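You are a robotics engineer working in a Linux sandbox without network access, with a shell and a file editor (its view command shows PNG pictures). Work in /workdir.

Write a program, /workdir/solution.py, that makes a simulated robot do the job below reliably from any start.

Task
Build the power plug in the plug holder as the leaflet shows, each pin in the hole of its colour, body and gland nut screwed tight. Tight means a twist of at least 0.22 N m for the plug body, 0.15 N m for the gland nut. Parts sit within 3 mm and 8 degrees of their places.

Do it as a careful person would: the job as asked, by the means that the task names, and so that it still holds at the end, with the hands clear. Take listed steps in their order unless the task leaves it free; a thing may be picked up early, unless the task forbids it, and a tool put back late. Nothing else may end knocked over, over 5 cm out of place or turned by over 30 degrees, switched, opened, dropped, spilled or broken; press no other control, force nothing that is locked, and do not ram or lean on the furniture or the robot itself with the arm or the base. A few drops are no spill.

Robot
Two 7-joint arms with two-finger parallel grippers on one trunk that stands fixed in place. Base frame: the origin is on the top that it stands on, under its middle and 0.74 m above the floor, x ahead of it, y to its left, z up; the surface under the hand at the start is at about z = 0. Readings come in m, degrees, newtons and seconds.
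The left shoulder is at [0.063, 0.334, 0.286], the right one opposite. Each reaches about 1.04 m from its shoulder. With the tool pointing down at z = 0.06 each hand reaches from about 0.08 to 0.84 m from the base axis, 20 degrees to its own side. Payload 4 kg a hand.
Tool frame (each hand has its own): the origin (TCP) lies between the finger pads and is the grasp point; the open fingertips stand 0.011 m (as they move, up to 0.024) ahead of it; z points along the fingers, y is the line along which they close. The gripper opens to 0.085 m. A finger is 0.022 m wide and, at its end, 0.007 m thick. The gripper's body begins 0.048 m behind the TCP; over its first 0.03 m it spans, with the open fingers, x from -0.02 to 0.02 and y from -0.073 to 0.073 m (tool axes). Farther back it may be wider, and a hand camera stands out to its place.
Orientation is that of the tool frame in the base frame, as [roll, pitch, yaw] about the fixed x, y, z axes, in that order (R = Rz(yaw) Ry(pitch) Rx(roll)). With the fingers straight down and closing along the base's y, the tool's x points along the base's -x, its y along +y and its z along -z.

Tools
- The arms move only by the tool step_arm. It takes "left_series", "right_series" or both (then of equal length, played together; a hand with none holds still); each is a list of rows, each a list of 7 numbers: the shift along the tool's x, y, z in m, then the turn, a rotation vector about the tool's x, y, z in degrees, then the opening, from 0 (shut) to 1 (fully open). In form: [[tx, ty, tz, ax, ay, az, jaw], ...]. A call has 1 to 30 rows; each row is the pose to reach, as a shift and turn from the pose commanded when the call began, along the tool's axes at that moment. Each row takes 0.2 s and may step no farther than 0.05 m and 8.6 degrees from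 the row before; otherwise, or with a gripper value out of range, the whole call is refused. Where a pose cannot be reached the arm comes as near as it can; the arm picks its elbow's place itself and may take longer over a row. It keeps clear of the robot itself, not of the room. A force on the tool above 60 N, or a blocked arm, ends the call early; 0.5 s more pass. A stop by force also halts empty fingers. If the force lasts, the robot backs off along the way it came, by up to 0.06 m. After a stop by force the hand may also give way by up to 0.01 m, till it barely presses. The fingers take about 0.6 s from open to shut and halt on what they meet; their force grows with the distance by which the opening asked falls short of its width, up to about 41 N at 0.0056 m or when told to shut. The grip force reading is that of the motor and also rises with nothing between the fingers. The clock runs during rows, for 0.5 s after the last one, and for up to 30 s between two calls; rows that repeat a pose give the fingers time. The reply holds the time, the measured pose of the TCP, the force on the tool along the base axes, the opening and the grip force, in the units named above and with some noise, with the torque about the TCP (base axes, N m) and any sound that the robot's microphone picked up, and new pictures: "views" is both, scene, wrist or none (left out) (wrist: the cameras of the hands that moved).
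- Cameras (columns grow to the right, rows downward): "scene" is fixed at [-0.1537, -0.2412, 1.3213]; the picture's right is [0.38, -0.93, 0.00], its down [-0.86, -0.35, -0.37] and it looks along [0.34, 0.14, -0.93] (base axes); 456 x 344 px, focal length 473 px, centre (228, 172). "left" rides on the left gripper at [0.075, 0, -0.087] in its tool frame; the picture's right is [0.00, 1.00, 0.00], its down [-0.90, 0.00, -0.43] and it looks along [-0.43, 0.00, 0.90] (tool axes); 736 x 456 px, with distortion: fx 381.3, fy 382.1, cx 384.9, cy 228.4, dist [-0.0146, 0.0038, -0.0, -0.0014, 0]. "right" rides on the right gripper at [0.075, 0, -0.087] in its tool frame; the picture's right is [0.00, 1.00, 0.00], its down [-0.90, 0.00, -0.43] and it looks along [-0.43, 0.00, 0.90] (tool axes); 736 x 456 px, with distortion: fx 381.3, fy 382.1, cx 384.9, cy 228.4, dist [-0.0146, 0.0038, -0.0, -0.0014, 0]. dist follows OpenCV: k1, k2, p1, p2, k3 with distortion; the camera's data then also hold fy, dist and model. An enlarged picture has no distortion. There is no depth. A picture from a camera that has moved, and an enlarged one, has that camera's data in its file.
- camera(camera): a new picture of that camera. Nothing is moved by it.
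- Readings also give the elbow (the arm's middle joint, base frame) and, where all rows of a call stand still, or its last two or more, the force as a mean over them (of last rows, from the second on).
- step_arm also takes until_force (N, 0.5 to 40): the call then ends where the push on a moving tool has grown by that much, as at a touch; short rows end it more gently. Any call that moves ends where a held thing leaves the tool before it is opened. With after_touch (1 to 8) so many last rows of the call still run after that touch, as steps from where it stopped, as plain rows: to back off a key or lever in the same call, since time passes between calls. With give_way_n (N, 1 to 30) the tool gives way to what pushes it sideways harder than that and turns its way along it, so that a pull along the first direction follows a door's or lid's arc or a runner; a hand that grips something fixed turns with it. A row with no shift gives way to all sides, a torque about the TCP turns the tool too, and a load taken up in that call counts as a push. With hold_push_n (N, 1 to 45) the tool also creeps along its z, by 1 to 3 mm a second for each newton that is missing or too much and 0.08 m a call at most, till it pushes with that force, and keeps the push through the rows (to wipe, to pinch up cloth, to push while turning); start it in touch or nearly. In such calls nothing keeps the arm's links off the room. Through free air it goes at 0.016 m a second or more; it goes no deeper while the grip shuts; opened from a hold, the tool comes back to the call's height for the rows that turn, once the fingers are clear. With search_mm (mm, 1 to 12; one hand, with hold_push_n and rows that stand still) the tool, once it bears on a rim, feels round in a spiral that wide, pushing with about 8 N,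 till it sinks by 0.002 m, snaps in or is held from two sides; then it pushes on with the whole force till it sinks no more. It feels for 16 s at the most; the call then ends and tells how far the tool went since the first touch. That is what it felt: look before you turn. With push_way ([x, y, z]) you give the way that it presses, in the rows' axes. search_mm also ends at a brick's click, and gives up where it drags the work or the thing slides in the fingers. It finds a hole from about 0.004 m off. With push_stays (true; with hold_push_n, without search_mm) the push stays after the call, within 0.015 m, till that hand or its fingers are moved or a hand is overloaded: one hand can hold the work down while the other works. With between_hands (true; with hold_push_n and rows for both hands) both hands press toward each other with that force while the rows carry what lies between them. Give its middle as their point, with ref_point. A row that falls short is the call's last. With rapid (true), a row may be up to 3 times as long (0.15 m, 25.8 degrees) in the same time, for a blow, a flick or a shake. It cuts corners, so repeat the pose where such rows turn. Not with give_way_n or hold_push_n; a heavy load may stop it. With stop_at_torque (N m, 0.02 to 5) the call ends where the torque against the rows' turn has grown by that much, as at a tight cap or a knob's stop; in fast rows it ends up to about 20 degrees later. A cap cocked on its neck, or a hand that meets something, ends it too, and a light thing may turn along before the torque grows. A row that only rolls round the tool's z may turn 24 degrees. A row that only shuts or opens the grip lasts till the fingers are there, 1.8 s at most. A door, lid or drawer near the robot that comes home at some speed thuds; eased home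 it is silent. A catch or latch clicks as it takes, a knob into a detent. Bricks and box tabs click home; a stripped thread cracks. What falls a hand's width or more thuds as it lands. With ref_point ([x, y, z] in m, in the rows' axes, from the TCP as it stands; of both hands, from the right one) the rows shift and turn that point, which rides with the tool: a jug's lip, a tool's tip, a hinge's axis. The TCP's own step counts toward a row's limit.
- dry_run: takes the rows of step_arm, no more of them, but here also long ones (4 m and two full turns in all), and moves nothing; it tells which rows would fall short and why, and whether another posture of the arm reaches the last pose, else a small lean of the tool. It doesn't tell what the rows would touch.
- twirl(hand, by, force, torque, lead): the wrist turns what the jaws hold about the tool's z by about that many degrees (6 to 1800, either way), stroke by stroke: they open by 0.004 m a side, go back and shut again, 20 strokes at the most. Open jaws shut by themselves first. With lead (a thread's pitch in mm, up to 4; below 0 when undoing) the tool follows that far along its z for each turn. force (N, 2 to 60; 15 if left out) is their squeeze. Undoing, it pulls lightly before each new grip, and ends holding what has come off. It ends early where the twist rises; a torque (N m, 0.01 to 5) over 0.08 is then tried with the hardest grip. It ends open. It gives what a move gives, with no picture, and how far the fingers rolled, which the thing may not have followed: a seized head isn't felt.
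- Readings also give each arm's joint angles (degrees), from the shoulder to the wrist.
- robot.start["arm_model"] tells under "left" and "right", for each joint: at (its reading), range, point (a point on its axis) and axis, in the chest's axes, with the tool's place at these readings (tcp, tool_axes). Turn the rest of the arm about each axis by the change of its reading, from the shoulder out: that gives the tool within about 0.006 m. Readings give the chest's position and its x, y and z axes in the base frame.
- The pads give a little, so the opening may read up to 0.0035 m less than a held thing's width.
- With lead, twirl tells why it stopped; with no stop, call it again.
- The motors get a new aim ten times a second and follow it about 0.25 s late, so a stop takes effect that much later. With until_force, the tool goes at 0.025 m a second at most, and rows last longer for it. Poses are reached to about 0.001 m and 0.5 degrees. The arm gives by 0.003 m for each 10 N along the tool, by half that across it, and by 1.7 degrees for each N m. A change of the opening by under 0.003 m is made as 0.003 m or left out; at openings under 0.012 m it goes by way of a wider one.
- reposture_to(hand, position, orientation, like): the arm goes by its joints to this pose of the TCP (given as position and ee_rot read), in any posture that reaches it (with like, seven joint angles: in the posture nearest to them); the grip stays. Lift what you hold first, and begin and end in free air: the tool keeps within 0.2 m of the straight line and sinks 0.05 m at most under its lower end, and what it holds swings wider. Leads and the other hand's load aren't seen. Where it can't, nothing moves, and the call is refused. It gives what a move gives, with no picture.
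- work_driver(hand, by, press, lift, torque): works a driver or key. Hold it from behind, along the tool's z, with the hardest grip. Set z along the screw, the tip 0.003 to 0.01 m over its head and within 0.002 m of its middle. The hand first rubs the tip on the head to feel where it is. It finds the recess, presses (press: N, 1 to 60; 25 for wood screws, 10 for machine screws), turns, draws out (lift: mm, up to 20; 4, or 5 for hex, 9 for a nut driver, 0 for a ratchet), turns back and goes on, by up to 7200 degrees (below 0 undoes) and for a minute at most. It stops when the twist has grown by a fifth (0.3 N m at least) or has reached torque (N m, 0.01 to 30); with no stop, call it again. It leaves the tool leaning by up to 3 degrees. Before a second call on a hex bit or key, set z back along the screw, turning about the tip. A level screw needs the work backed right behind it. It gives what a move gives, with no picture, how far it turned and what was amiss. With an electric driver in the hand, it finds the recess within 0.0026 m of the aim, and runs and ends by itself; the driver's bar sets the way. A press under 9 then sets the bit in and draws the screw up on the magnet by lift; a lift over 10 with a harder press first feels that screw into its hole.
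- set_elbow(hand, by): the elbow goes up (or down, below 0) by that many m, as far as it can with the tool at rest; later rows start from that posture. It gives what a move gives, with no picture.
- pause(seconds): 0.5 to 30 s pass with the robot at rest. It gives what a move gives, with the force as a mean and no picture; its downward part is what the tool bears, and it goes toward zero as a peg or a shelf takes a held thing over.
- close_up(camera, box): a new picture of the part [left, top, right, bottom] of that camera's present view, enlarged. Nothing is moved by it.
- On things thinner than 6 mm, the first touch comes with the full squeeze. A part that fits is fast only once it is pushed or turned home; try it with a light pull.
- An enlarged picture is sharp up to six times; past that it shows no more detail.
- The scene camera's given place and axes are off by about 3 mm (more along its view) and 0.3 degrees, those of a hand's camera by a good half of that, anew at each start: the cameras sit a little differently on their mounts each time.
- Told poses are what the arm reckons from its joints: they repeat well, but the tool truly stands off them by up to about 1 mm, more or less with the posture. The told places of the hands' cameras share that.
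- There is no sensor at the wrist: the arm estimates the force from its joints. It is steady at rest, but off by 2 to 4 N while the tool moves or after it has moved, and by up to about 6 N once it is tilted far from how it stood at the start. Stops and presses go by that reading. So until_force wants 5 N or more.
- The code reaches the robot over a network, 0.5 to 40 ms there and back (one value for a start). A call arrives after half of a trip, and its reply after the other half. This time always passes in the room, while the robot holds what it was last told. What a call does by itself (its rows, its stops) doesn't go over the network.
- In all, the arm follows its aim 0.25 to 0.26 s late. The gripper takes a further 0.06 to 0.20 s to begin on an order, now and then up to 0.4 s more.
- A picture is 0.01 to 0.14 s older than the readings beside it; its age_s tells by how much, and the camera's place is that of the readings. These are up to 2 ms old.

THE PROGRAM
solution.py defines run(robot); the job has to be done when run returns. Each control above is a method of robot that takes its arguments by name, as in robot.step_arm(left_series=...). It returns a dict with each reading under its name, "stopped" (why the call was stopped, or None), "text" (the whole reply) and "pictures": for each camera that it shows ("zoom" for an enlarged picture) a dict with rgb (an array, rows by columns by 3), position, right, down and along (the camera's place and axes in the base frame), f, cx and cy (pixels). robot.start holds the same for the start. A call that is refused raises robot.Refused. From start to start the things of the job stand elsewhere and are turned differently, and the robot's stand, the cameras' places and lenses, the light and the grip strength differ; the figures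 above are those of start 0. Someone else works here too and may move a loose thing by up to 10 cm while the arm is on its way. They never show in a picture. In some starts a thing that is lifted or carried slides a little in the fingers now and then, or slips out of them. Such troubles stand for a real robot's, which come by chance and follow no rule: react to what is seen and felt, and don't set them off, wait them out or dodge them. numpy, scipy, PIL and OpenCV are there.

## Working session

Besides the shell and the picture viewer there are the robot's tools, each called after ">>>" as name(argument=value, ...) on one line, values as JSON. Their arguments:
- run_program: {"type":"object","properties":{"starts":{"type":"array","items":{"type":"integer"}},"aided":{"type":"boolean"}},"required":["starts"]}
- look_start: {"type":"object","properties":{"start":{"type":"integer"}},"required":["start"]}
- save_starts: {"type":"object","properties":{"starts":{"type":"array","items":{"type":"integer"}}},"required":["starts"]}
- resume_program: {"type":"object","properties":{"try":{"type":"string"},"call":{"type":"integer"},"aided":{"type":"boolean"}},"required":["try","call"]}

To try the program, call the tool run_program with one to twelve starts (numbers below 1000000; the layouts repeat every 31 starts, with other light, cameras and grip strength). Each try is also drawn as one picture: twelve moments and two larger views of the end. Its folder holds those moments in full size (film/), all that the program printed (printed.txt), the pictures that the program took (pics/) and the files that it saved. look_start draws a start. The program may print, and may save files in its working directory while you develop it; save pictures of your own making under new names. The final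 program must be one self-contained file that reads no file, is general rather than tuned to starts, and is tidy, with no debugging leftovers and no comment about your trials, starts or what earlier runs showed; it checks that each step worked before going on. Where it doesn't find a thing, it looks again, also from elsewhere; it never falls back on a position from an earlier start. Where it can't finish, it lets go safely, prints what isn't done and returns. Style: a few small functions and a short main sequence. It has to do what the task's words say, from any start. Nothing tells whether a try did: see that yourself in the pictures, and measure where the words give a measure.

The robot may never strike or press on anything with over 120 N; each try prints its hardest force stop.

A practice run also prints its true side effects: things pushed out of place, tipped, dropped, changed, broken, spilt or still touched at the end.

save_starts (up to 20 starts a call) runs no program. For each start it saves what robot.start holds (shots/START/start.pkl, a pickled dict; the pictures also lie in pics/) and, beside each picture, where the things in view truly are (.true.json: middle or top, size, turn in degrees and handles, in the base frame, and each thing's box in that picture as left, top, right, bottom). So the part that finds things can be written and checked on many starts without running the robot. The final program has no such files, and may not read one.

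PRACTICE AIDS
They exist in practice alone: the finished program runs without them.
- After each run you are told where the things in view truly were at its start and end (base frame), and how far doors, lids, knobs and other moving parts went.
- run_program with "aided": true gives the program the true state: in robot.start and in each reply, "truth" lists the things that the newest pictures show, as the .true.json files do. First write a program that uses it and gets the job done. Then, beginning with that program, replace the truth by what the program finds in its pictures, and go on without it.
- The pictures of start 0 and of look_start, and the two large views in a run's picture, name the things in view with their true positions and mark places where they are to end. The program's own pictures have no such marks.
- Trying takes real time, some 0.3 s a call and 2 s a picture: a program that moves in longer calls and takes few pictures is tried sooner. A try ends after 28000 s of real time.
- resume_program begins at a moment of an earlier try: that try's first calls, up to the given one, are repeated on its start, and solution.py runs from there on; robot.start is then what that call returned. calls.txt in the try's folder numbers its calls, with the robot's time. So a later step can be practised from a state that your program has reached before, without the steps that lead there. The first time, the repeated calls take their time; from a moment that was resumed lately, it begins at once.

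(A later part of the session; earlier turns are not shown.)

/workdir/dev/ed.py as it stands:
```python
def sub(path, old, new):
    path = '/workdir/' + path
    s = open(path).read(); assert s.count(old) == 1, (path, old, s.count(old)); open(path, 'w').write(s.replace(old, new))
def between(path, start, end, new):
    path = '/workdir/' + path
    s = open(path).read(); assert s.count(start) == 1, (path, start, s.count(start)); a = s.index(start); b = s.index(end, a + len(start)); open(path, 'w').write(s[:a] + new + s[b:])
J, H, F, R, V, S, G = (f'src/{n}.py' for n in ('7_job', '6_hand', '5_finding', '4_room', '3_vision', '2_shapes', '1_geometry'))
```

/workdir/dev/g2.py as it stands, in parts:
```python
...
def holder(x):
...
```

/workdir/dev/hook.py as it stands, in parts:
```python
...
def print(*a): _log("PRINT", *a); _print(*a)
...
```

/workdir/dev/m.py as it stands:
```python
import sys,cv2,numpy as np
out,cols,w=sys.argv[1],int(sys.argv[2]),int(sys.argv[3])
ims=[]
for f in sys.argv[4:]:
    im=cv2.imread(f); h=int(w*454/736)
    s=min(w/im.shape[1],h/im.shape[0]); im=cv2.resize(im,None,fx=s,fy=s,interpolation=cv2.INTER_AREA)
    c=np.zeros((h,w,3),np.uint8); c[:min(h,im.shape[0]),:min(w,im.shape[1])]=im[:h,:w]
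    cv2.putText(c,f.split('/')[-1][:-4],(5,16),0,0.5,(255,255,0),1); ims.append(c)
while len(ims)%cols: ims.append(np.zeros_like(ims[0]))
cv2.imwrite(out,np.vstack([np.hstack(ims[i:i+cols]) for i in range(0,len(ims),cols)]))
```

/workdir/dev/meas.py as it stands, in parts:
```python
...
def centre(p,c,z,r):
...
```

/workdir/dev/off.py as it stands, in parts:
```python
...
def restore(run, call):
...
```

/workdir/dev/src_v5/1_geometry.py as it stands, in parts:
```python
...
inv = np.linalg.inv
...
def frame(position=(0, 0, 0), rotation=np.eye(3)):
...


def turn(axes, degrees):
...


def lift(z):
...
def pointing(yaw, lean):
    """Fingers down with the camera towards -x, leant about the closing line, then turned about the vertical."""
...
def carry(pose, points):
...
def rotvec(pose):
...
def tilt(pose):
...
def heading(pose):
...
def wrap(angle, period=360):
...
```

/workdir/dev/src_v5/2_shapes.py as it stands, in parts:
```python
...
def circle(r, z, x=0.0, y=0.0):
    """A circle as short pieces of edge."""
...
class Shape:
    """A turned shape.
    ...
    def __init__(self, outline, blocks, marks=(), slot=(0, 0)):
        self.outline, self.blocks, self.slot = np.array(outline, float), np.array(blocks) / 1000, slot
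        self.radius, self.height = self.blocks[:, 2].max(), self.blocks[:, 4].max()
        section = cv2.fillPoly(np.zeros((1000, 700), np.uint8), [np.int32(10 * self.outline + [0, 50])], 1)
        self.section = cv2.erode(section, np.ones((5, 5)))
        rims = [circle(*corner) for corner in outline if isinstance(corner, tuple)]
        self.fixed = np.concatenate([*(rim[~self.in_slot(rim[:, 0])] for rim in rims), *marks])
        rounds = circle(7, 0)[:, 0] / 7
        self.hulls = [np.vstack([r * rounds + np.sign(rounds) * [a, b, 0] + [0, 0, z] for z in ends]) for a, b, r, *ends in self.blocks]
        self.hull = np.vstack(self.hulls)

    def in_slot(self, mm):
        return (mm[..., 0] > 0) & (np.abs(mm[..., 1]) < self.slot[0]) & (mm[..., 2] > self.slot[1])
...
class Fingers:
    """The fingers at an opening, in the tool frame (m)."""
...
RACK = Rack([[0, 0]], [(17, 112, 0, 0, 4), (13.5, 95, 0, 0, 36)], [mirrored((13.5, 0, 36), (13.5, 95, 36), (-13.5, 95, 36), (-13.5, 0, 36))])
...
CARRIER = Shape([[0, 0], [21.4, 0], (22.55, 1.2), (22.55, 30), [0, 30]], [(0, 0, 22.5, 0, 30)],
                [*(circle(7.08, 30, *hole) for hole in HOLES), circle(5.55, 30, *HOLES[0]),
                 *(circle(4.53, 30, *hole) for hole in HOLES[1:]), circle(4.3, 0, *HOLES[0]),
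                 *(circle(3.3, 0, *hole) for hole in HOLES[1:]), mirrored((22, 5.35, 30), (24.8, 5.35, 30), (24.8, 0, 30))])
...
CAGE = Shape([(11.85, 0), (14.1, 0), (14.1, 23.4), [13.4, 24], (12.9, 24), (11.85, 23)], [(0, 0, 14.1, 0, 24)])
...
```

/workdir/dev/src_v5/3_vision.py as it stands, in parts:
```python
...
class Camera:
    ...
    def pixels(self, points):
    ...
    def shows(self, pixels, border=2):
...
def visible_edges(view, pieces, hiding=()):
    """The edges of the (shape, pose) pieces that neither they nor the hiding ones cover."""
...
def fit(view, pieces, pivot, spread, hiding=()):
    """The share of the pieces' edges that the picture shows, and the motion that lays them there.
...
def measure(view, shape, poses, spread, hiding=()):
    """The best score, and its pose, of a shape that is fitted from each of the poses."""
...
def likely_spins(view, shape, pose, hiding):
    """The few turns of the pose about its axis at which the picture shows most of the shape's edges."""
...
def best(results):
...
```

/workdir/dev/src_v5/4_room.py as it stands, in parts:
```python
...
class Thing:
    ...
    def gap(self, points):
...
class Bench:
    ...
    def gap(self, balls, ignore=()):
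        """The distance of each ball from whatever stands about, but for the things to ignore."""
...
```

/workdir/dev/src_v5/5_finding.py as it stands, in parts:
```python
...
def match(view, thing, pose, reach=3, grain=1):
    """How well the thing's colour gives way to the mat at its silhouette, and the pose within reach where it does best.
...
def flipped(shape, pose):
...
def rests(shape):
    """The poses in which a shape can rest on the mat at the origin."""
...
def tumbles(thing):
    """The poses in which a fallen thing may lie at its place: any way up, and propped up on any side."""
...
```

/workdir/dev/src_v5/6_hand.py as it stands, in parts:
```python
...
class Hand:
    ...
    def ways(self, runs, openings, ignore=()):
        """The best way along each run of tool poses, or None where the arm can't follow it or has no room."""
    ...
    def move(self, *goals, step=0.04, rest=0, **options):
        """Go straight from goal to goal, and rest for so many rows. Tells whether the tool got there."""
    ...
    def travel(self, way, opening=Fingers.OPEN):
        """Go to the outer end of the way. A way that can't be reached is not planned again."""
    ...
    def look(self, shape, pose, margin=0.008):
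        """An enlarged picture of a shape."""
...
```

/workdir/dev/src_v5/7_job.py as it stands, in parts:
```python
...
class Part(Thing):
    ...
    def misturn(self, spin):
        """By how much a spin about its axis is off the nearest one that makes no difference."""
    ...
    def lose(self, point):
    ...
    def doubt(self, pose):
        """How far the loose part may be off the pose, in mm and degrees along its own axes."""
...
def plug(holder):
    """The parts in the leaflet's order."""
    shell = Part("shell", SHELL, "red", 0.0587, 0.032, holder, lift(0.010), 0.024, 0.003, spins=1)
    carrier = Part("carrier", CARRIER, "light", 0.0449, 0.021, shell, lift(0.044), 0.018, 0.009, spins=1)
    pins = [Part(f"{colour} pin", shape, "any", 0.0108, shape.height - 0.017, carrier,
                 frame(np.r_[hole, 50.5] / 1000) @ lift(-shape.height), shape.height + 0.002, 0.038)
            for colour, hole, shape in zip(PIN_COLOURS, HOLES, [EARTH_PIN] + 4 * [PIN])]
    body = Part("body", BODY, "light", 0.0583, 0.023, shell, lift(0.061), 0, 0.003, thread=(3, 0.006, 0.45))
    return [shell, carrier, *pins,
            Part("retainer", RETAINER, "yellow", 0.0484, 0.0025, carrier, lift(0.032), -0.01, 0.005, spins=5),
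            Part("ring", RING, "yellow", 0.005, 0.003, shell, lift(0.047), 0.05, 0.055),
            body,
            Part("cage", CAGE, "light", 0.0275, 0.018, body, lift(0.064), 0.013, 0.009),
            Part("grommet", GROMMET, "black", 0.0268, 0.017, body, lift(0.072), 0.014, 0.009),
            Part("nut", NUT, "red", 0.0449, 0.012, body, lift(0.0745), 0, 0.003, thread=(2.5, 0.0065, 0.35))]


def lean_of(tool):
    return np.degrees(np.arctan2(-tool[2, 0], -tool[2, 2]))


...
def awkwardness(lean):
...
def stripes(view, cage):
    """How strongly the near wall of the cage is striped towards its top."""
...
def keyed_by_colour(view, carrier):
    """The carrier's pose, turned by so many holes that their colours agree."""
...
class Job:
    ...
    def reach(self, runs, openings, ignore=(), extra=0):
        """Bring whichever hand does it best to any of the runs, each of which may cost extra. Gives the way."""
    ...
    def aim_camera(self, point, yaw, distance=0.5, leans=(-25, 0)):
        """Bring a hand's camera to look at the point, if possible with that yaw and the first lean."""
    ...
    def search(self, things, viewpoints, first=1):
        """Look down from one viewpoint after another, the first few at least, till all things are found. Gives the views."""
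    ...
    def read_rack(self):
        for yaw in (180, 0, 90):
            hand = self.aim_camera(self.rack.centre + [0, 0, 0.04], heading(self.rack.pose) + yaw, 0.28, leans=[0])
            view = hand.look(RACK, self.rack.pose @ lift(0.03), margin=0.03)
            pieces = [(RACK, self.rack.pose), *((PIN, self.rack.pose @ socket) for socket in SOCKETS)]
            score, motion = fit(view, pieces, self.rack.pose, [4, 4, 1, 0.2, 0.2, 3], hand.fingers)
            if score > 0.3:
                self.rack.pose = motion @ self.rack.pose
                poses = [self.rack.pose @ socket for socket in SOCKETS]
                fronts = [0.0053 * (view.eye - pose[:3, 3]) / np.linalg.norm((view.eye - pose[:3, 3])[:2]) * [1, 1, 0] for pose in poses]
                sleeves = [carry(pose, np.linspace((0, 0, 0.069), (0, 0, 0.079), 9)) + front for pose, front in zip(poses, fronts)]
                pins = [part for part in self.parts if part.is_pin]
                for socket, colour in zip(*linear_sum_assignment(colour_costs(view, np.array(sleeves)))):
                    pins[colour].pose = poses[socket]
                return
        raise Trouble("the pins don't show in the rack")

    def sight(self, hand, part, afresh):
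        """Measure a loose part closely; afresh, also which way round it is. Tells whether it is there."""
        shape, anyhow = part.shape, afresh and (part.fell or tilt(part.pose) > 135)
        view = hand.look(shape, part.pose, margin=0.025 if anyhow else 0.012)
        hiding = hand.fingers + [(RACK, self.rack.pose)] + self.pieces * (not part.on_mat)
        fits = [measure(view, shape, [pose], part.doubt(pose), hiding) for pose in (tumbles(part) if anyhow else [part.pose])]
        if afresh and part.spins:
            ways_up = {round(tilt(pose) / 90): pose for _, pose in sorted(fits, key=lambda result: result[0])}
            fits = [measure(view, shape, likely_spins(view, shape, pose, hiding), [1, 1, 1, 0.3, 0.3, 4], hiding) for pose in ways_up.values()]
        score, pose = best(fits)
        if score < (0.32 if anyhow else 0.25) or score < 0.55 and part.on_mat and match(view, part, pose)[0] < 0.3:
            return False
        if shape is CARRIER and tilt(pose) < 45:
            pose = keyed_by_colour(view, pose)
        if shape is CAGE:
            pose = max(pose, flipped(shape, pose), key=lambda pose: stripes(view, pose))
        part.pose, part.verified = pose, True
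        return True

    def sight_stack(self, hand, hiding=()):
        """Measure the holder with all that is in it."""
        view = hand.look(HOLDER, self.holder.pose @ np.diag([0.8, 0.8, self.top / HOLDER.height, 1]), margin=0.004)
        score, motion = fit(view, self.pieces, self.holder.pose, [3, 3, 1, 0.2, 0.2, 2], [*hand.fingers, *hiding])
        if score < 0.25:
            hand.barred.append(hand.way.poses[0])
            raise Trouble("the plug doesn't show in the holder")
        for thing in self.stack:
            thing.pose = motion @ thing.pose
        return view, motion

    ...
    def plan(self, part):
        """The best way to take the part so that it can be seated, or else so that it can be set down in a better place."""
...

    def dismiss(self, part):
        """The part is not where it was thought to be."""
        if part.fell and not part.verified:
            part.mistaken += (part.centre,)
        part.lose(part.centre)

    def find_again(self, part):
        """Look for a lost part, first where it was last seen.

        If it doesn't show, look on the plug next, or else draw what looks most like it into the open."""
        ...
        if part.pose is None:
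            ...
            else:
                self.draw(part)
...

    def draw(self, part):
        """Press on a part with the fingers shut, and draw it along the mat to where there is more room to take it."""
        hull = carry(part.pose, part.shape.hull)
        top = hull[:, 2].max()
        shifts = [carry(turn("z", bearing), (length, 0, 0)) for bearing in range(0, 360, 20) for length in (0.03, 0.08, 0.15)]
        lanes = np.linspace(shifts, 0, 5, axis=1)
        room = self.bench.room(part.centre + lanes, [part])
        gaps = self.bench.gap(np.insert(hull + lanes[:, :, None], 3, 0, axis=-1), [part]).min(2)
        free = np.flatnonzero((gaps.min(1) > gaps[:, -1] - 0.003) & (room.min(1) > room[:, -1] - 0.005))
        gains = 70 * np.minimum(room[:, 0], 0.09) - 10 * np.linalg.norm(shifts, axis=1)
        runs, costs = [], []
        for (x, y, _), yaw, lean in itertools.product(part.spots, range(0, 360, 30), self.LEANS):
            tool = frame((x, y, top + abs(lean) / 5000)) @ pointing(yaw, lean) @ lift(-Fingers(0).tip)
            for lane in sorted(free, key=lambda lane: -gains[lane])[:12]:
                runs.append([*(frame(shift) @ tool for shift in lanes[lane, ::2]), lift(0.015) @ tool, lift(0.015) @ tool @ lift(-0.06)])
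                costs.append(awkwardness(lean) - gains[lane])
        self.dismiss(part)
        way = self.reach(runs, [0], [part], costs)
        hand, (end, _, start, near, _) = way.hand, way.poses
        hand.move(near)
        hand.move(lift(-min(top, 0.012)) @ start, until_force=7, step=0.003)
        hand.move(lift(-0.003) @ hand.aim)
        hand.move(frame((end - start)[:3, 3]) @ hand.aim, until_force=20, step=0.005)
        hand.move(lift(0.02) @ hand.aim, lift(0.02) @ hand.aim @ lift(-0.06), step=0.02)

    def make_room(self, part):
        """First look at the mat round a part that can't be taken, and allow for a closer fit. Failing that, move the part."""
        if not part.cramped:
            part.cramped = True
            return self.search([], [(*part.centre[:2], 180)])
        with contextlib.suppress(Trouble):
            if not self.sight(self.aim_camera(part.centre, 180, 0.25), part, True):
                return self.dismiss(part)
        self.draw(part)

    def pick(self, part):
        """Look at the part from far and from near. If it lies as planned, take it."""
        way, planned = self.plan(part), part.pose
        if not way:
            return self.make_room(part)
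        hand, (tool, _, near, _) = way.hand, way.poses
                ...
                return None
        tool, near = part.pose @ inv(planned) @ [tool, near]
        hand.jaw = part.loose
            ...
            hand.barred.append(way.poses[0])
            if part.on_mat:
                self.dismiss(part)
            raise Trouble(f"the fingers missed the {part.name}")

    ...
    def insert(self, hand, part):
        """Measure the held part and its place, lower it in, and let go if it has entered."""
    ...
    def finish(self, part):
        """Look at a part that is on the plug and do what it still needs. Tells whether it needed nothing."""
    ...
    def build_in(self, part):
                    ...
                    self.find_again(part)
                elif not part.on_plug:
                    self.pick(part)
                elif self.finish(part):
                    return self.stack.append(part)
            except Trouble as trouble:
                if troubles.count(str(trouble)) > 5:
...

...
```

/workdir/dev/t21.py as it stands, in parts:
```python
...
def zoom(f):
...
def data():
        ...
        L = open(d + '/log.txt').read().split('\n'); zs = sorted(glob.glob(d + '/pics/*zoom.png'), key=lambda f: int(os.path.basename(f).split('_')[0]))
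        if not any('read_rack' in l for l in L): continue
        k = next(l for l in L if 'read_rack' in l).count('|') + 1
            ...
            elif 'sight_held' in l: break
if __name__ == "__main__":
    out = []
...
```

```bash
cd /workdir && ls runs/060_start92/*.jpg | sed -n '95,135p' | tr '\n' ' '
```

```text
runs/060_start92/o095_stack.jpg runs/060_start92/o096_check_ring.jpg runs/060_start92/o097_stack.jpg runs/060_start92/o098_glance.jpg runs/060_start92/o099_sight_body.jpg runs/060_start92/o100_glance.jpg runs/060_start92/o101_glance.jpg runs/060_start92/o102_sight_body.jpg runs/060_start92/o103_glance.jpg runs/060_start92/o104_glance.jpg runs/060_start92/o105_sight_body.jpg runs/060_start92/o106_glance.jpg runs/060_start92/o107_glance.jpg runs/060_start92/o108_sight_body.jpg runs/060_start92/o109_glance.jpg runs/060_start92/o110_glance.jpg runs/060_start92/o111_sight_body.jpg runs/060_start92/o112_glance.jpg runs/060_start92/o113_glance.jpg runs/060_start92/o114_sight_body.jpg runs/060_start92/o115_glance.jpg runs/060_start92/o116_glance.jpg runs/060_start92/o117_sight_body.jpg runs/060_start92/o118_glance.jpg runs/060_start92/o119_glance.jpg runs/060_start92/o120_sight_body.jpg runs/060_start92/o121_sight_body.jpg runs/060_start92/o122_sight_body.jpg runs/060_start92/o123_held_body.jpg runs/060_start92/o124_stack.jpg runs/060_start92/o125_insert.jpg runs/060_start92/o126_stack.jpg runs/060_start92/o127_check_body.jpg runs/060_start92/o128_stack.jpg runs/060_start92/o129_stack.jpg runs/060_start92/o130_check_body.jpg runs/060_start92/o131_sight_cage.jpg runs/060_start92/o132_sight_cage.jpg runs/060_start92/o133_held_cage.jpg runs/060_start92/o134_stack.jpg runs/060_start92/o135_insert.jpg 
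```

```bash
cd /workdir && python3 dev/m.py dev/a.png 2 700 runs/060_start92/o098_glance.jpg runs/060_start92/o099_sight_body.jpg runs/060_start92/o101_glance.jpg runs/060_start92/o102_sight_body.jpg; grep -n "STOP" runs/060_start92/log.txt | awk -F'#' '$2+0>380 && $2+0<520' | cut -c1-150
```

```text
215: 623.2 #387    step_arm STOP stopped in row 9 (right hand): until_force [1.5 0.2 2.5] z 0.0822 []
226: 670.5 #406    step_arm STOP stopped in row 10 (right hand): until_force [ 1.  -0.3  1.8] z 0.0895 []
237: 716.7 #425    step_arm STOP stopped in row 10 (right hand): until_force [1.2 0.1 2.9] z 0.0893 []
248: 763.8 #444    step_arm STOP stopped in row 10 (right hand): until_force [1.9 0.  3. ] z 0.0892 []
259: 810.0 #463    step_arm STOP stopped in row 10 (right hand): until_force [0.9 0.1 2.8] z 0.0891 []
270: 855.7 #482    step_arm STOP stopped in row 10 (right hand): until_force [ 1.3 -0.4  1.9] z 0.0891 []
281: 900.5 #501    step_arm STOP stopped in row 10 (right hand): until_force [ 1.6 -0.2  2.8] z 0.0892 []
```

View /workdir/dev/a.png

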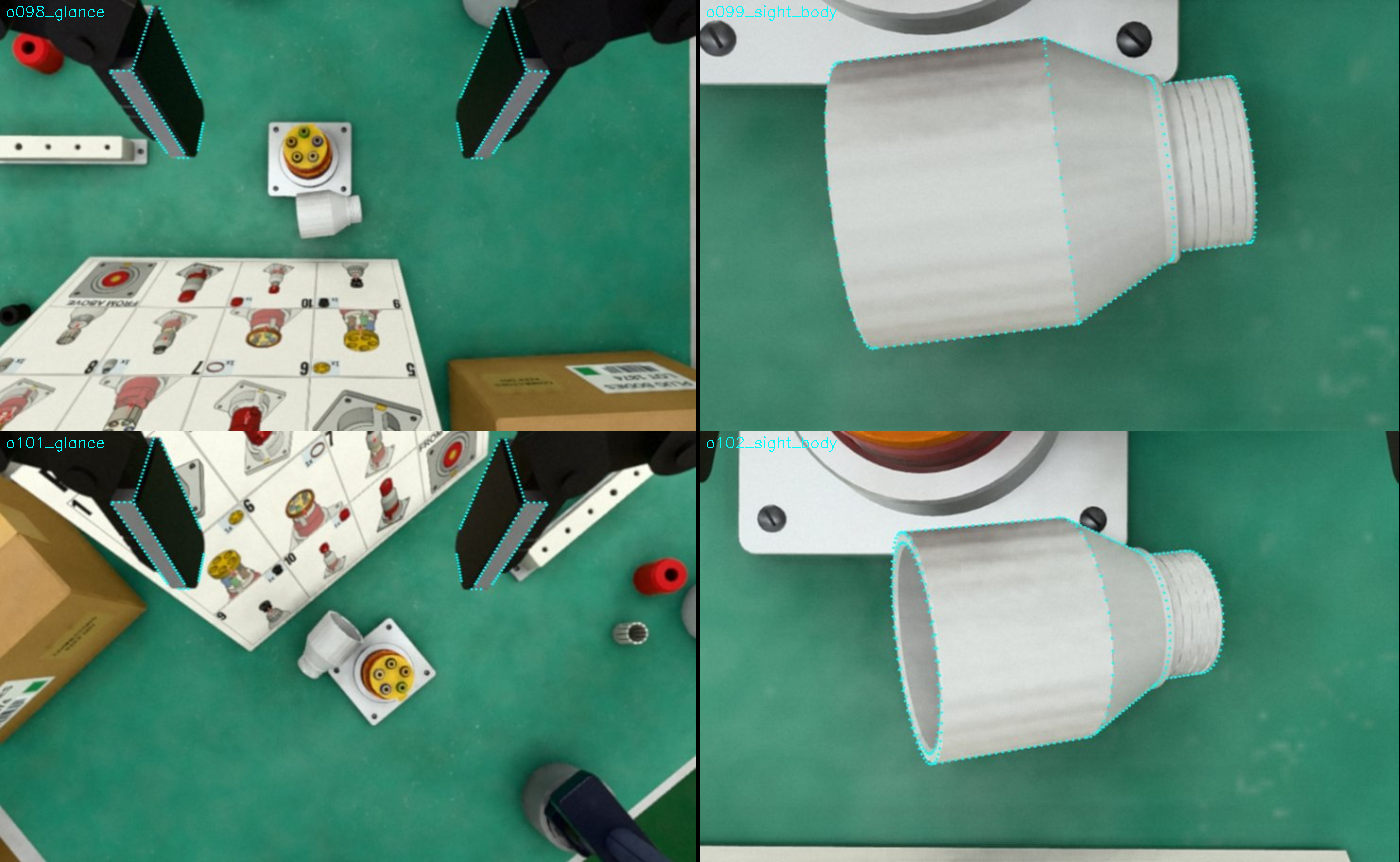

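```bash
cd /workdir/dev && cat > e1.py <<'EOF'
from ed import *
# plain shape
sub(S, """        self.hull = np.vstack(self.hulls)
""", """        self.hull = np.vstack(self.hulls)
        self.plain = Shape(outline, blocks) if len(marks) else self
""")
between(J, "    def sight(self, hand, part, afresh):", "    def sight_stack(", '''    def sight(self, hand, part, afresh=False):
        """Measure a loose part closely; afresh, also which way round it is. Tells whether it is there."""
        shape, anyhow = part.shape, afresh and (part.fell or tilt(part.pose) > 135)
        view = hand.look(shape, part.pose, margin=0.025 if anyhow else 0.012)
        hiding = hand.fingers + [(RACK, self.rack.pose)] + self.pieces * (not part.on_mat)
        fits = [measure(view, shape.plain if afresh and part.spins else shape, [pose], part.doubt(pose), hiding)
                for pose in (tumbles(part) if anyhow else [part.pose])]
        if afresh and part.spins:
            poses = [best(fits)[1], flipped(shape, best(fits)[1])][:1 + anyhow]
            fits = [measure(view, shape, likely_spins(view, shape, pose, hiding), [1, 1, 1, 0.3, 0.3, 4], hiding) for pose in poses]
        score, pose = best(fits)
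        if score < (0.32 if anyhow else 0.25) or score < 0.55 and part.on_mat and match(view, part, pose)[0] < 0.3:
            return False
        if afresh and shape is CARRIER and tilt(pose) < 45:
            pose = keyed_by_colour(view, pose)
        if afresh and shape is CAGE:
            pose = max(pose, flipped(shape, pose), key=lambda pose: stripes(view, pose))
        spin = heading(inv(part.pose) @ pose)
        part.pose = pose @ turn("z", part.misturn(spin) * (tilt(pose) < 45) - spin)
        return True

    def inspect(self, part):
        """Look at a part from one side after another, till a look bears out how it was thought to lie."""
        seen = False
        for yaw in (180, 120, 240):
            before = part.pose
            if self.sight(self.aim_camera(part.centre, yaw, 0.22, leans=(0, 15, -25)), part, afresh=True):
                seen = True
                if alike(before, part.pose):
                    break
        if not seen:
            part.mistaken += (part.centre,) * part.fell
            return part.lose(part.centre)
        part.verified = True

''')
sub(J, '''def lean_of(tool):''', '''def alike(a, b):
    change = inv(a) @ b
    return np.linalg.norm(change[:3, 3]) < 0.006 and np.linalg.norm(rotvec(change)) < 8


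def lean_of(tool):''')
between(J, "    def dismiss(self, part):", "    def find_again(", "")
between(J, "    def draw(self, part):", "        tool, near = part.pose @ inv(planned)", '''    def draw(self, part):
        """Move a part along the mat to where there is more room to take it.

        The shut fingers push it from behind or, where they don't fit there, press on its top."""
        hull = carry(part.pose, part.shape.hull)
        top = hull[:, 2].max()
        low = max(top - 0.02, 0.001)
        shifts = [carry(turn("z", bearing), (length, 0, 0)) for bearing in range(0, 360, 20) for length in (0.04, 0.09, 0.15)]
        lanes = np.linspace(shifts, 0, 5, axis=1)
        room = self.bench.room(part.centre + lanes, [part])
        gaps = self.bench.gap(np.insert(hull + lanes[:, :, None], 3, 0, axis=-1), [part]).min(2)
        free = np.flatnonzero((gaps.min(1) > gaps[:, -1] - 0.003) & (room.min(1) > room[:, -1] - 0.005))
        gains = 70 * np.minimum(room[:, 0], 0.09) - 10 * np.linalg.norm(shifts, axis=1)
        runs, costs = [], []
        for lane in sorted(free, key=lambda lane: -gains[lane])[:12]:
            ahead = shifts[lane] / np.linalg.norm(shifts[lane])
            behind = part.centre + ahead * (np.min((hull - part.centre) @ ahead) - 0.016)
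            starts = [(*behind[:2], low), *((x, y, top) for x, y, _ in part.spots)]
            for (x, y, z), yaw, lean in itertools.product(starts, range(0, 360, 30), self.LEANS):
                tool = frame((x, y, z + abs(lean) / 5000)) @ pointing(yaw, lean) @ lift(-Fingers(0).tip)
                near = lift(top + 0.015 - z) @ tool
                runs.append([*(frame(shift) @ tool for shift in lanes[lane, ::2]), near, near @ lift(-0.06)])
                costs.append(awkwardness(lean) - gains[lane] + 2 * (z == top))
        part.lose(part.centre)
        way = self.reach(runs, [0], [part], costs)
        hand, (end, _, start, near, _) = way.hand, way.poses
        hand.move(near)
        if not hand.move(lift(low - top - 0.015) @ near, until_force=7, step=0.003):
            hand.move(lift(-0.003) @ hand.aim)
        hand.move(frame((end - start)[:3, 3]) @ hand.aim, until_force=20, step=0.005)
        hand.move(lift(0.04) @ hand.aim, lift(0.04) @ hand.aim @ lift(-0.04), step=0.02)

    def make_room(self, part):
        """First look at the mat round a part that can't be taken, and allow for a closer fit. Failing that, move the part."""
        if part.cramped:
            self.draw(part)
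        else:
            part.cramped = True
            self.search([], [(*part.centre[:2], 180)])

    def pick(self, part):
        """Look at the part from far and from near. If it lies as planned, take it."""
        way, planned = self.plan(part), part.pose
        if not way:
            return self.make_room(part)
        hand, (tool, _, near, far) = way.hand, way.poses
        hand.travel(way)
        for pose in (far, near):
            hand.move(pose)
            if not self.sight(hand, part):
                return part.lose(part.centre)
            if not alike(planned, part.pose):
                part.verified = False
                return None
''')
sub(J, """            if part.on_mat:
                self.dismiss(part)
""", """            part.verified = False
""")
sub(J, """                elif not part.on_plug:
                    self.pick(part)
                elif self.finish(part):
                    return self.stack.append(part)
""", """                elif part.on_plug:
                    if self.finish(part):
                        return self.stack.append(part)
                elif part.verified:
                    self.pick(part)
                else:
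                    self.inspect(part)
""")
sub(J, "pins[colour].pose = poses[socket]", "pins[colour].pose, pins[colour].verified = poses[socket], True")
EOF
grep -n "verified\|dismiss\|suppress" ../src/*.py
```

```text
../src/7_job.py:18:    fell = verified = cramped = upset = on_plug = tight = False
../src/7_job.py:39:        self.pose, self.last_seen, self.fell, self.verified, self.on_plug = None, point, True, False, False
../src/7_job.py:240:        part.pose, part.verified = pose, True
../src/7_job.py:339:    def dismiss(self, part):
../src/7_job.py:341:        if part.fell and not part.verified:
../src/7_job.py:379:        self.dismiss(part)
../src/7_job.py:393:        with contextlib.suppress(Trouble):
../src/7_job.py:395:                return self.dismiss(part)
../src/7_job.py:409:                return self.dismiss(part)
../src/7_job.py:429:                self.dismiss(part)
```

```bash
cd /workdir/dev && python3 - <<'EOF'
s = open('e1.py').read()
s = s.replace('''        fits = [measure(view, shape.plain if afresh and part.spins else shape, [pose], part.doubt(pose), hiding)
                for pose in (tumbles(part) if anyhow else [part.pose])]
        if afresh and part.spins:
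            poses = [best(fits)[1], flipped(shape, best(fits)[1])][:1 + anyhow]
            fits = [measure(view, shape, likely_spins(view, shape, pose, hiding), [1, 1, 1, 0.3, 0.3, 4], hiding) for pose in poses]
        score, pose = best(fits)
''', '''        outline = shape.plain if part.spins and (afresh or tilt(part.pose) > 45) else shape
        score, pose = best(measure(view, outline, [pose], part.doubt(pose), hiding) for pose in (tumbles(part) if anyhow else [part.pose]))
        if afresh and part.spins:
            poses = np.vstack([likely_spins(view, shape, pose, hiding) for pose in either_way(shape, pose)[:1 + anyhow]])
            score, pose = measure(view, shape, poses, [1, 1, 1, 0.3, 0.3, 4], hiding)
''')
s = s.replace('''        spin = heading(inv(part.pose) @ pose)
        part.pose = pose @ turn("z", part.misturn(spin) * (tilt(pose) < 45) - spin)
''', '''        part.relocate(pose)
''')
s = s.replace('''            if self.sight(self.aim_camera(part.centre, yaw, 0.22, leans=(0, 15, -25)), part, afresh=True):
                seen = True
                if alike(before, part.pose):
                    break
        if not seen:
            part.mistaken += (part.centre,) * part.fell
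            return part.lose(part.centre)
        part.verified = True
''', '''            with contextlib.suppress(Trouble):
                if self.sight(self.aim_camera(part.centre, yaw, 0.22, leans=(0, 15, -25)), part, afresh=True):
                    part.verified = True
                    if alike(before, part.pose):
                        break
        if not part.verified:
            part.mistaken += (part.centre,) * part.fell
            part.lose(part.centre)
''').replace("        seen = False\n", "")
s = s.replace('''""", """            part.verified = False
""")''', '''""", """            if part.on_mat:
                part.lose(part.centre)
""")''')
s = s.replace('''            if not alike(planned, part.pose):
                part.verified = False
                return None
''', '''            if not alike(planned, part.pose):
                return None
''').replace('''        hand.travel(way)
        for pose in (far, near):
            hand.move(pose)
''', '''        hand.travel(way)
        part.verified = False
        for pose in (far, near):
            hand.move(pose)
''')
s += '''
sub(J, """    def lose(self, point):""", """    def relocate(self, pose):
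        \\"\\"\\"Take the measured pose, but for a spin about its axis that makes no difference.\\"\\"\\"
        spin, self.pose = heading(inv(self.pose) @ pose), pose
        self.pose = pose @ turn("z", np.degrees(np.arctan2(-pose[2, 1], -pose[2, 0])) if self.lying else self.misturn(spin) - spin)

    def lose(self, point):""")
sub(J, "for _ in range(40):", "for _ in range(60):")
sub(F, """def tumbles(thing):""", """def either_way(shape, pose):
    \\"\\"\\"The pose, and the one end for end unless the shape is a flat one that is the same both ways.\\"\\"\\"
    return [pose] if shape.height < shape.radius else [pose, flipped(shape, pose)]


def tumbles(thing):""")
sub(F, "thing.shape, [thing.pose, flipped(thing.shape, thing.pose)][:len(rests(thing.shape))]", "thing.shape, either_way(thing.shape, thing.pose)")
'''
open('e1.py', 'w').write(s)
EOF
python3 e1.py && cd .. && sh dev/build.sh dev/hook.py && grep -n "def inspect" -A16 src/7_job.py && grep -n "def pick(" -A34 src/7_job.py
```

```text
Traceback (most recent call last):
  File "<string>", line 1, in <module>
    import solution
  File "/workdir/solution.py", line 239, in <module>
    RACK = Rack([[0, 0]], [(17, 112, 0, 0, 4), (13.5, 95, 0, 0, 36)], [mirrored((13.5, 0, 36), (13.5, 95, 36), (-13.5, 95, 36), (-13.5, 0, 36))])
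  File "/workdir/solution.py", line 150, in __init__
    self.plain = Shape(outline, blocks) if len(marks) else self
                 ~~~~~^^^^^^^^^^^^^^^^^
  File "/workdir/solution.py", line 146, in __init__
    self.fixed = np.concatenate([*(rim[~self.in_slot(rim[:, 0])] for rim in rims), *marks])
                 ~~~~~~~~~~~~~~^^^^^^^^^^^^^^^^^^^^^^^^^^^^^^^^^^^^^^^^^^^^^^^^^^^^^^^^^^^^
ValueError: need at least one array to concatenate
```

```bash
cd /workdir/dev && python3 - <<'EOF'
from ed import *
sub(S, """        self.plain = Shape(outline, blocks) if len(marks) else self
""", """        self.plain = Shape(outline, blocks) if len(marks) and rims else self
""")
EOF
cd .. && sh dev/build.sh dev/hook.py && grep -n "def inspect" -A16 src/7_job.py && grep -n "def pick(" -A34 src/7_job.py; head -5 runs/060_start93/calls.txt; grep -c close_up runs/060_start93/calls.txt; ls runs/060_start93/pics/*zoom.png | wc -l; ls runs | cut -d_ -f1 | uniq -c | tr '\n' ' '; df -h . | tail -1
```

```text
253:    def inspect(self, part):
254-        """Look at a part from one side after another, till a look bears out how it was thought to lie."""
255-        for yaw in (180, 120, 240):
256-            before = part.pose
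257-            with contextlib.suppress(Trouble):
258-                if self.sight(self.aim_camera(part.centre, yaw, 0.22, leans=(0, 15, -25)), part, afresh=True):
259-                    part.verified = True
260-                    if alike(before, part.pose):
261-                        break
262-        if not part.verified:
263-            part.mistaken += (part.centre,) * part.fell
264-            part.lose(part.centre)
265-
266-    def sight_stack(self, hand, hiding=()):
267-        """Measure the holder with all that is in it."""
268-        view = hand.look(HOLDER, self.holder.pose @ np.diag([0.8, 0.8, self.top / HOLDER.height, 1]), margin=0.004)
269-        score, motion = fit(view, self.pieces, self.holder.pose, [3, 3, 1, 0.2, 0.2, 2], [*hand.fingers, *hiding])
420:    def pick(self, part):
421-        """Look at the part from far and from near. If it lies as planned, take it."""
422-        way, planned = self.plan(part), part.pose
423-        if not way:
424-            return self.make_room(part)
425-        hand, (tool, _, near, far) = way.hand, way.poses
426-        hand.travel(way)
427-        part.verified = False
428-        for pose in (far, near):
429-            hand.move(pose)
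430-            if not self.sight(hand, part):
431-                return part.lose(part.centre)
432-            if not alike(planned, part.pose):
433-                return None
434-        tool, near = part.pose @ inv(planned) @ [tool, near]
435-        hand.jaw = part.loose
436-        hand.move(near, rest=2)
437-        hand.move(tool, until_force=10, step=0.005)
438-        if np.linalg.norm((hand.pose - tool)[:3, 3]) < 0.003:
439-            hand.grip(0)
440-            if part.fills(hand.opening):
441-                hand.held, hand.grasp, part.upset, part.misses = part, inv(part.pose) @ hand.pose, part.lying, 0
442-            else:
443-                hand.grip(part.loose)
444-        hand.move(near, step=0.02)
445-        if not hand.held:
446-            hand.barred.append(way.poses[0])
447-            if part.on_mat:
448-                part.lose(part.centre)
449-            raise Trouble(f"the fingers missed the {part.name}")
450-
451-    def put(self, hand, part):
452-        """Put the held part on the plug; if this grasp won't do for that, set it down to take it anew."""
453-        fit_for_it = part.seatable(hand.grasp) and not (part.spins and part.upset)
454-        placing = fit_for_it and self.placings(hand, part, [hand.grasp])[0]
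1 1.5 s step_arm
2 2.5 s pause
3 2.5 s camera
4 4.8 s step_arm
5 5.8 s pause
54
54
      1 002       1 004       1 005       1 006       1 007       1 008       1 009       1 010       1 011       1 012       1 013       1 014       1 015       1 016       1 017       1 018       1 019       1 020       1 021       1 022       1 023       1 024       1 025       1 026       1 027       1 028       1 029       1 030       1 031       1 032       3 033       8 034       1 035       1 036       1 037       3 038       3 039       2 040       1 041       1 042       1 043       1 044       1 045       6 046      12 047       1 048       4 049       6 050      12 051      11 052      12 053       1 054      12 055       1 056       1 057       1 058       1 059      12 060 /dev/vda        252G  7.9G   74G  10% /
```

```bash
cd /workdir/dev && cat > t23.py <<'EOF'
from t21 import *
def cases(names):
    for d in sorted(glob.glob('/workdir/runs/0[456][0-9]_start*')):
        if not os.path.exists(d + '/log.txt') or not os.path.exists(d + '/calls.txt'): continue
        L = open(d + '/log.txt').read().split('\n'); zs = sorted(glob.glob(d + '/pics/*zoom.png'), key=lambda f: int(os.path.basename(f).split('_')[0]))
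        C = [int(l.split()[0]) for l in open(d + '/calls.txt') if 'close_up' in l]
        if len(C) != len(zs) or not any('read_rack' in l for l in L): continue
        for l in L:
            m = re.search(r'#(\d+) +sight (\w+) (True|False) o(\d+) \[([^\]]*)\] .* \[([^\[]*)\] yaw (\S+) tilt (\S+) true \[([^\]]*)\] yaw (\S+) tilt (\S+)', l)
            if m and m[2] in names and m[5].count(',') > 6 and int(m[1]) in C:
                yield d[14:], m[2], zs[C.index(int(m[1]))], np.array([*map(float, m[9].split())]) / 1000, float(m[10]), float(m[11]), m[3], float(m[8]), float(m[7])
class H:
    fingers = []
    def look(s, *a, **k): return s.v
if __name__ == "__main__":
    job, by = restore('060_start93', 146); job.rack.pose = frame((2, 2, 0)); job.stack = job.stack[:1]; job.holder.pose = frame((3, 3, 0)); h = H(); ims = []
    import full; m0 = full.measure; last = []
    def m1(*a): r = m0(*a); last.append(r[0]); return r
    full.measure = m1; seen = set()
    for run, name, f, c, yaw, tl, ok, otilt, oyaw in cases(sys.argv[1:]):
        h.v = v = zoom(f); p = by[name]
        if not v.shows(v.pixels(c), 60): continue
        key = (run, name, tuple(c), tuple((v.eye * 20).round()))
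        if key in seen: continue
        seen.add(key)
        p.pose, p.fell = frame(c * [1, 1, 0] + [0.002, -0.002, 0]), True
        r = job.sight(h, p, True); err = np.linalg.norm(p.centre - c) * 1000
        bad = not r or abs(tilt(p.pose) - tl) > 10 and name != 'retainer' or err > 5 or tl < 5 and p.spins == 1 and abs(wrap(heading(p.pose) - yaw)) > 5
        print("BAD" if bad else "   ", run, name, r, f"{last[-1]:.2f} err {err:.1f} tilt {tilt(p.pose):.0f}/{tl:.0f} old {ok} {otilt:.0f} yaw {heading(p.pose):.0f}/{yaw:.0f} axis {np.degrees(np.arctan2(p.pose[1,2], p.pose[0,2])):.0f}", flush=True)
EOF
timeout 570 python3 t23.py carrier > t23_c.txt & timeout 570 python3 t23.py shell retainer > t23_s.txt; wait; wc -l t23_?.txt; grep -h "BAD\|/90" t23_?.txt
```

```text
  42 t23_c.txt
  71 t23_s.txt
 113 total
BAD 051_start37 carrier True 0.94 err 2.7 tilt 179/0 old True 1 yaw -5/165 axis -10
    051_start60 carrier True 0.88 err 3.4 tilt 91/90 old True 91 yaw -90/-90 axis -90
BAD 051_start60 carrier True 0.94 err 2.6 tilt 179/0 old True 180 yaw -135/16 axis -149
    060_start101 carrier True 0.47 err 1.8 tilt 87/90 old True 84 yaw 159/159 axis 159
    060_start101 carrier True 0.71 err 2.3 tilt 90/90 old True 88 yaw 159/159 axis 159
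    060_start101 carrier True 0.83 err 1.2 tilt 91/90 old True 89 yaw 159/159 axis 159
    060_start93 carrier True 0.88 err 1.1 tilt 91/90 old True 90 yaw -89/-89 axis -89
    060_start93 carrier True 0.82 err 2.0 tilt 91/90 old True 89 yaw -88/92 axis -88
BAD 060_start93 carrier True 0.33 err 5.6 tilt 168/90 old True 80 yaw -22/92 axis 34
BAD 060_start93 carrier False 0.39 err 8.5 tilt 0/90 old True 87 yaw 0/92 axis 0
    060_start93 carrier True 0.81 err 1.8 tilt 91/90 old True 89 yaw -88/92 axis -88
BAD 047_start11 shell True 0.53 err 5.3 tilt 0/0 old True 0 yaw 82/81 axis -66
BAD 049_start21 shell True 0.39 err 5.6 tilt 170/180 old True 180 yaw 174/-22 axis -75
    049_start21 shell True 0.60 err 4.6 tilt 89/89 old True 89 yaw -90/90 axis -90
BAD 060_start100 shell True 0.58 err 5.0 tilt 0/0 old True 0 yaw -63/-63 axis -107
BAD 060_start101 shell True 0.52 err 4.5 tilt 0/0 old True 0 yaw -177/66 axis 157
BAD 060_start101 shell True 0.54 err 3.7 tilt 0/0 old True 0 yaw 30/66 axis 83
BAD 060_start101 shell True 0.63 err 6.0 tilt 0/0 old True 0 yaw 66/66 axis -116
BAD 060_start101 shell True 0.63 err 5.9 tilt 0/0 old True 0 yaw 65/66 axis -98
BAD 060_start93 shell True 0.57 err 6.5 tilt 0/0 old True 0 yaw 127/127 axis 65
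BAD 060_start93 shell True 0.57 err 6.1 tilt 0/0 old True 0 yaw 127/127 axis 161
BAD 060_start93 shell True 0.56 err 6.3 tilt 0/0 old True 0 yaw 126/127 axis -176
BAD 060_start94 shell True 0.54 err 1.4 tilt 0/0 old True 0 yaw -147/-122 axis -146
BAD 060_start94 shell True 0.50 err 1.2 tilt 1/0 old True 2 yaw -50/-122 axis -73
BAD 060_start94 shell True 0.50 err 1.4 tilt 0/0 old True 1 yaw 97/-122 axis -68
BAD 060_start94 shell True 0.50 err 1.5 tilt 0/0 old True 0 yaw 84/-122 axis -108
BAD 060_start94 shell True 0.53 err 1.3 tilt 1/0 old True 0 yaw 175/-122 axis 178
BAD 060_start94 shell True 0.50 err 1.5 tilt 0/0 old True 1 yaw 78/-122 axis -105
```

```bash
cd /workdir/dev && cat > t24.py <<'EOF'
from t23 import *
job, by = restore('060_start93', 146); p = by['carrier']; ims = []; seen = set()
def show(v, shape, pose, text):
    im = v.rgb[:, :, ::-1].copy()
    for u in v.pixels(visible_edges(v, [(shape, pose)]).mean(1)): cv2.circle(im, tuple(np.int32(u * 8)), 8, (255, 255, 0), -1, cv2.LINE_AA, 3)
    im = cv2.resize(im[::-1, ::-1], (460, 285), interpolation=cv2.INTER_AREA); cv2.putText(im, text, (5, 16), 0, 0.5, (0, 255, 255), 1); ims.append(im)
for run, name, f, c, yaw, tl, ok, otilt, oyaw in cases(['carrier']):
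    if (run, round(yaw), round(otilt)) not in [('051_start37', 165, 1), ('051_start60', 16, 180), ('060_start93', 92, 80), ('060_start93', 92, 87)] or (run, round(otilt)) in seen: continue
    seen.add((run, round(otilt))); v = zoom(f); p.pose, p.fell = frame(c * [1, 1, 0] + [0.002, -0.002, 0]), True
    fits = sorted((measure(v, CARRIER.plain, [q], p.doubt(q)) for q in tumbles(p)), key=lambda r: -r[0])
    for s, q in fits[:2]: show(v, CARRIER.plain, q, f"{run} {s:.2f} tilt {tilt(q):.0f}")
    s, q = next(r for r in fits if abs(tilt(r[1]) - tl) < 20); show(v, CARRIER.plain, q, f"right class {s:.2f} tilt {tilt(q):.0f}")
cv2.imwrite('a.png', np.vstack([np.hstack(ims[i:i + 3]) for i in range(0, len(ims), 3)]))
EOF
python3 t24.py
```

```text
(no output)
```

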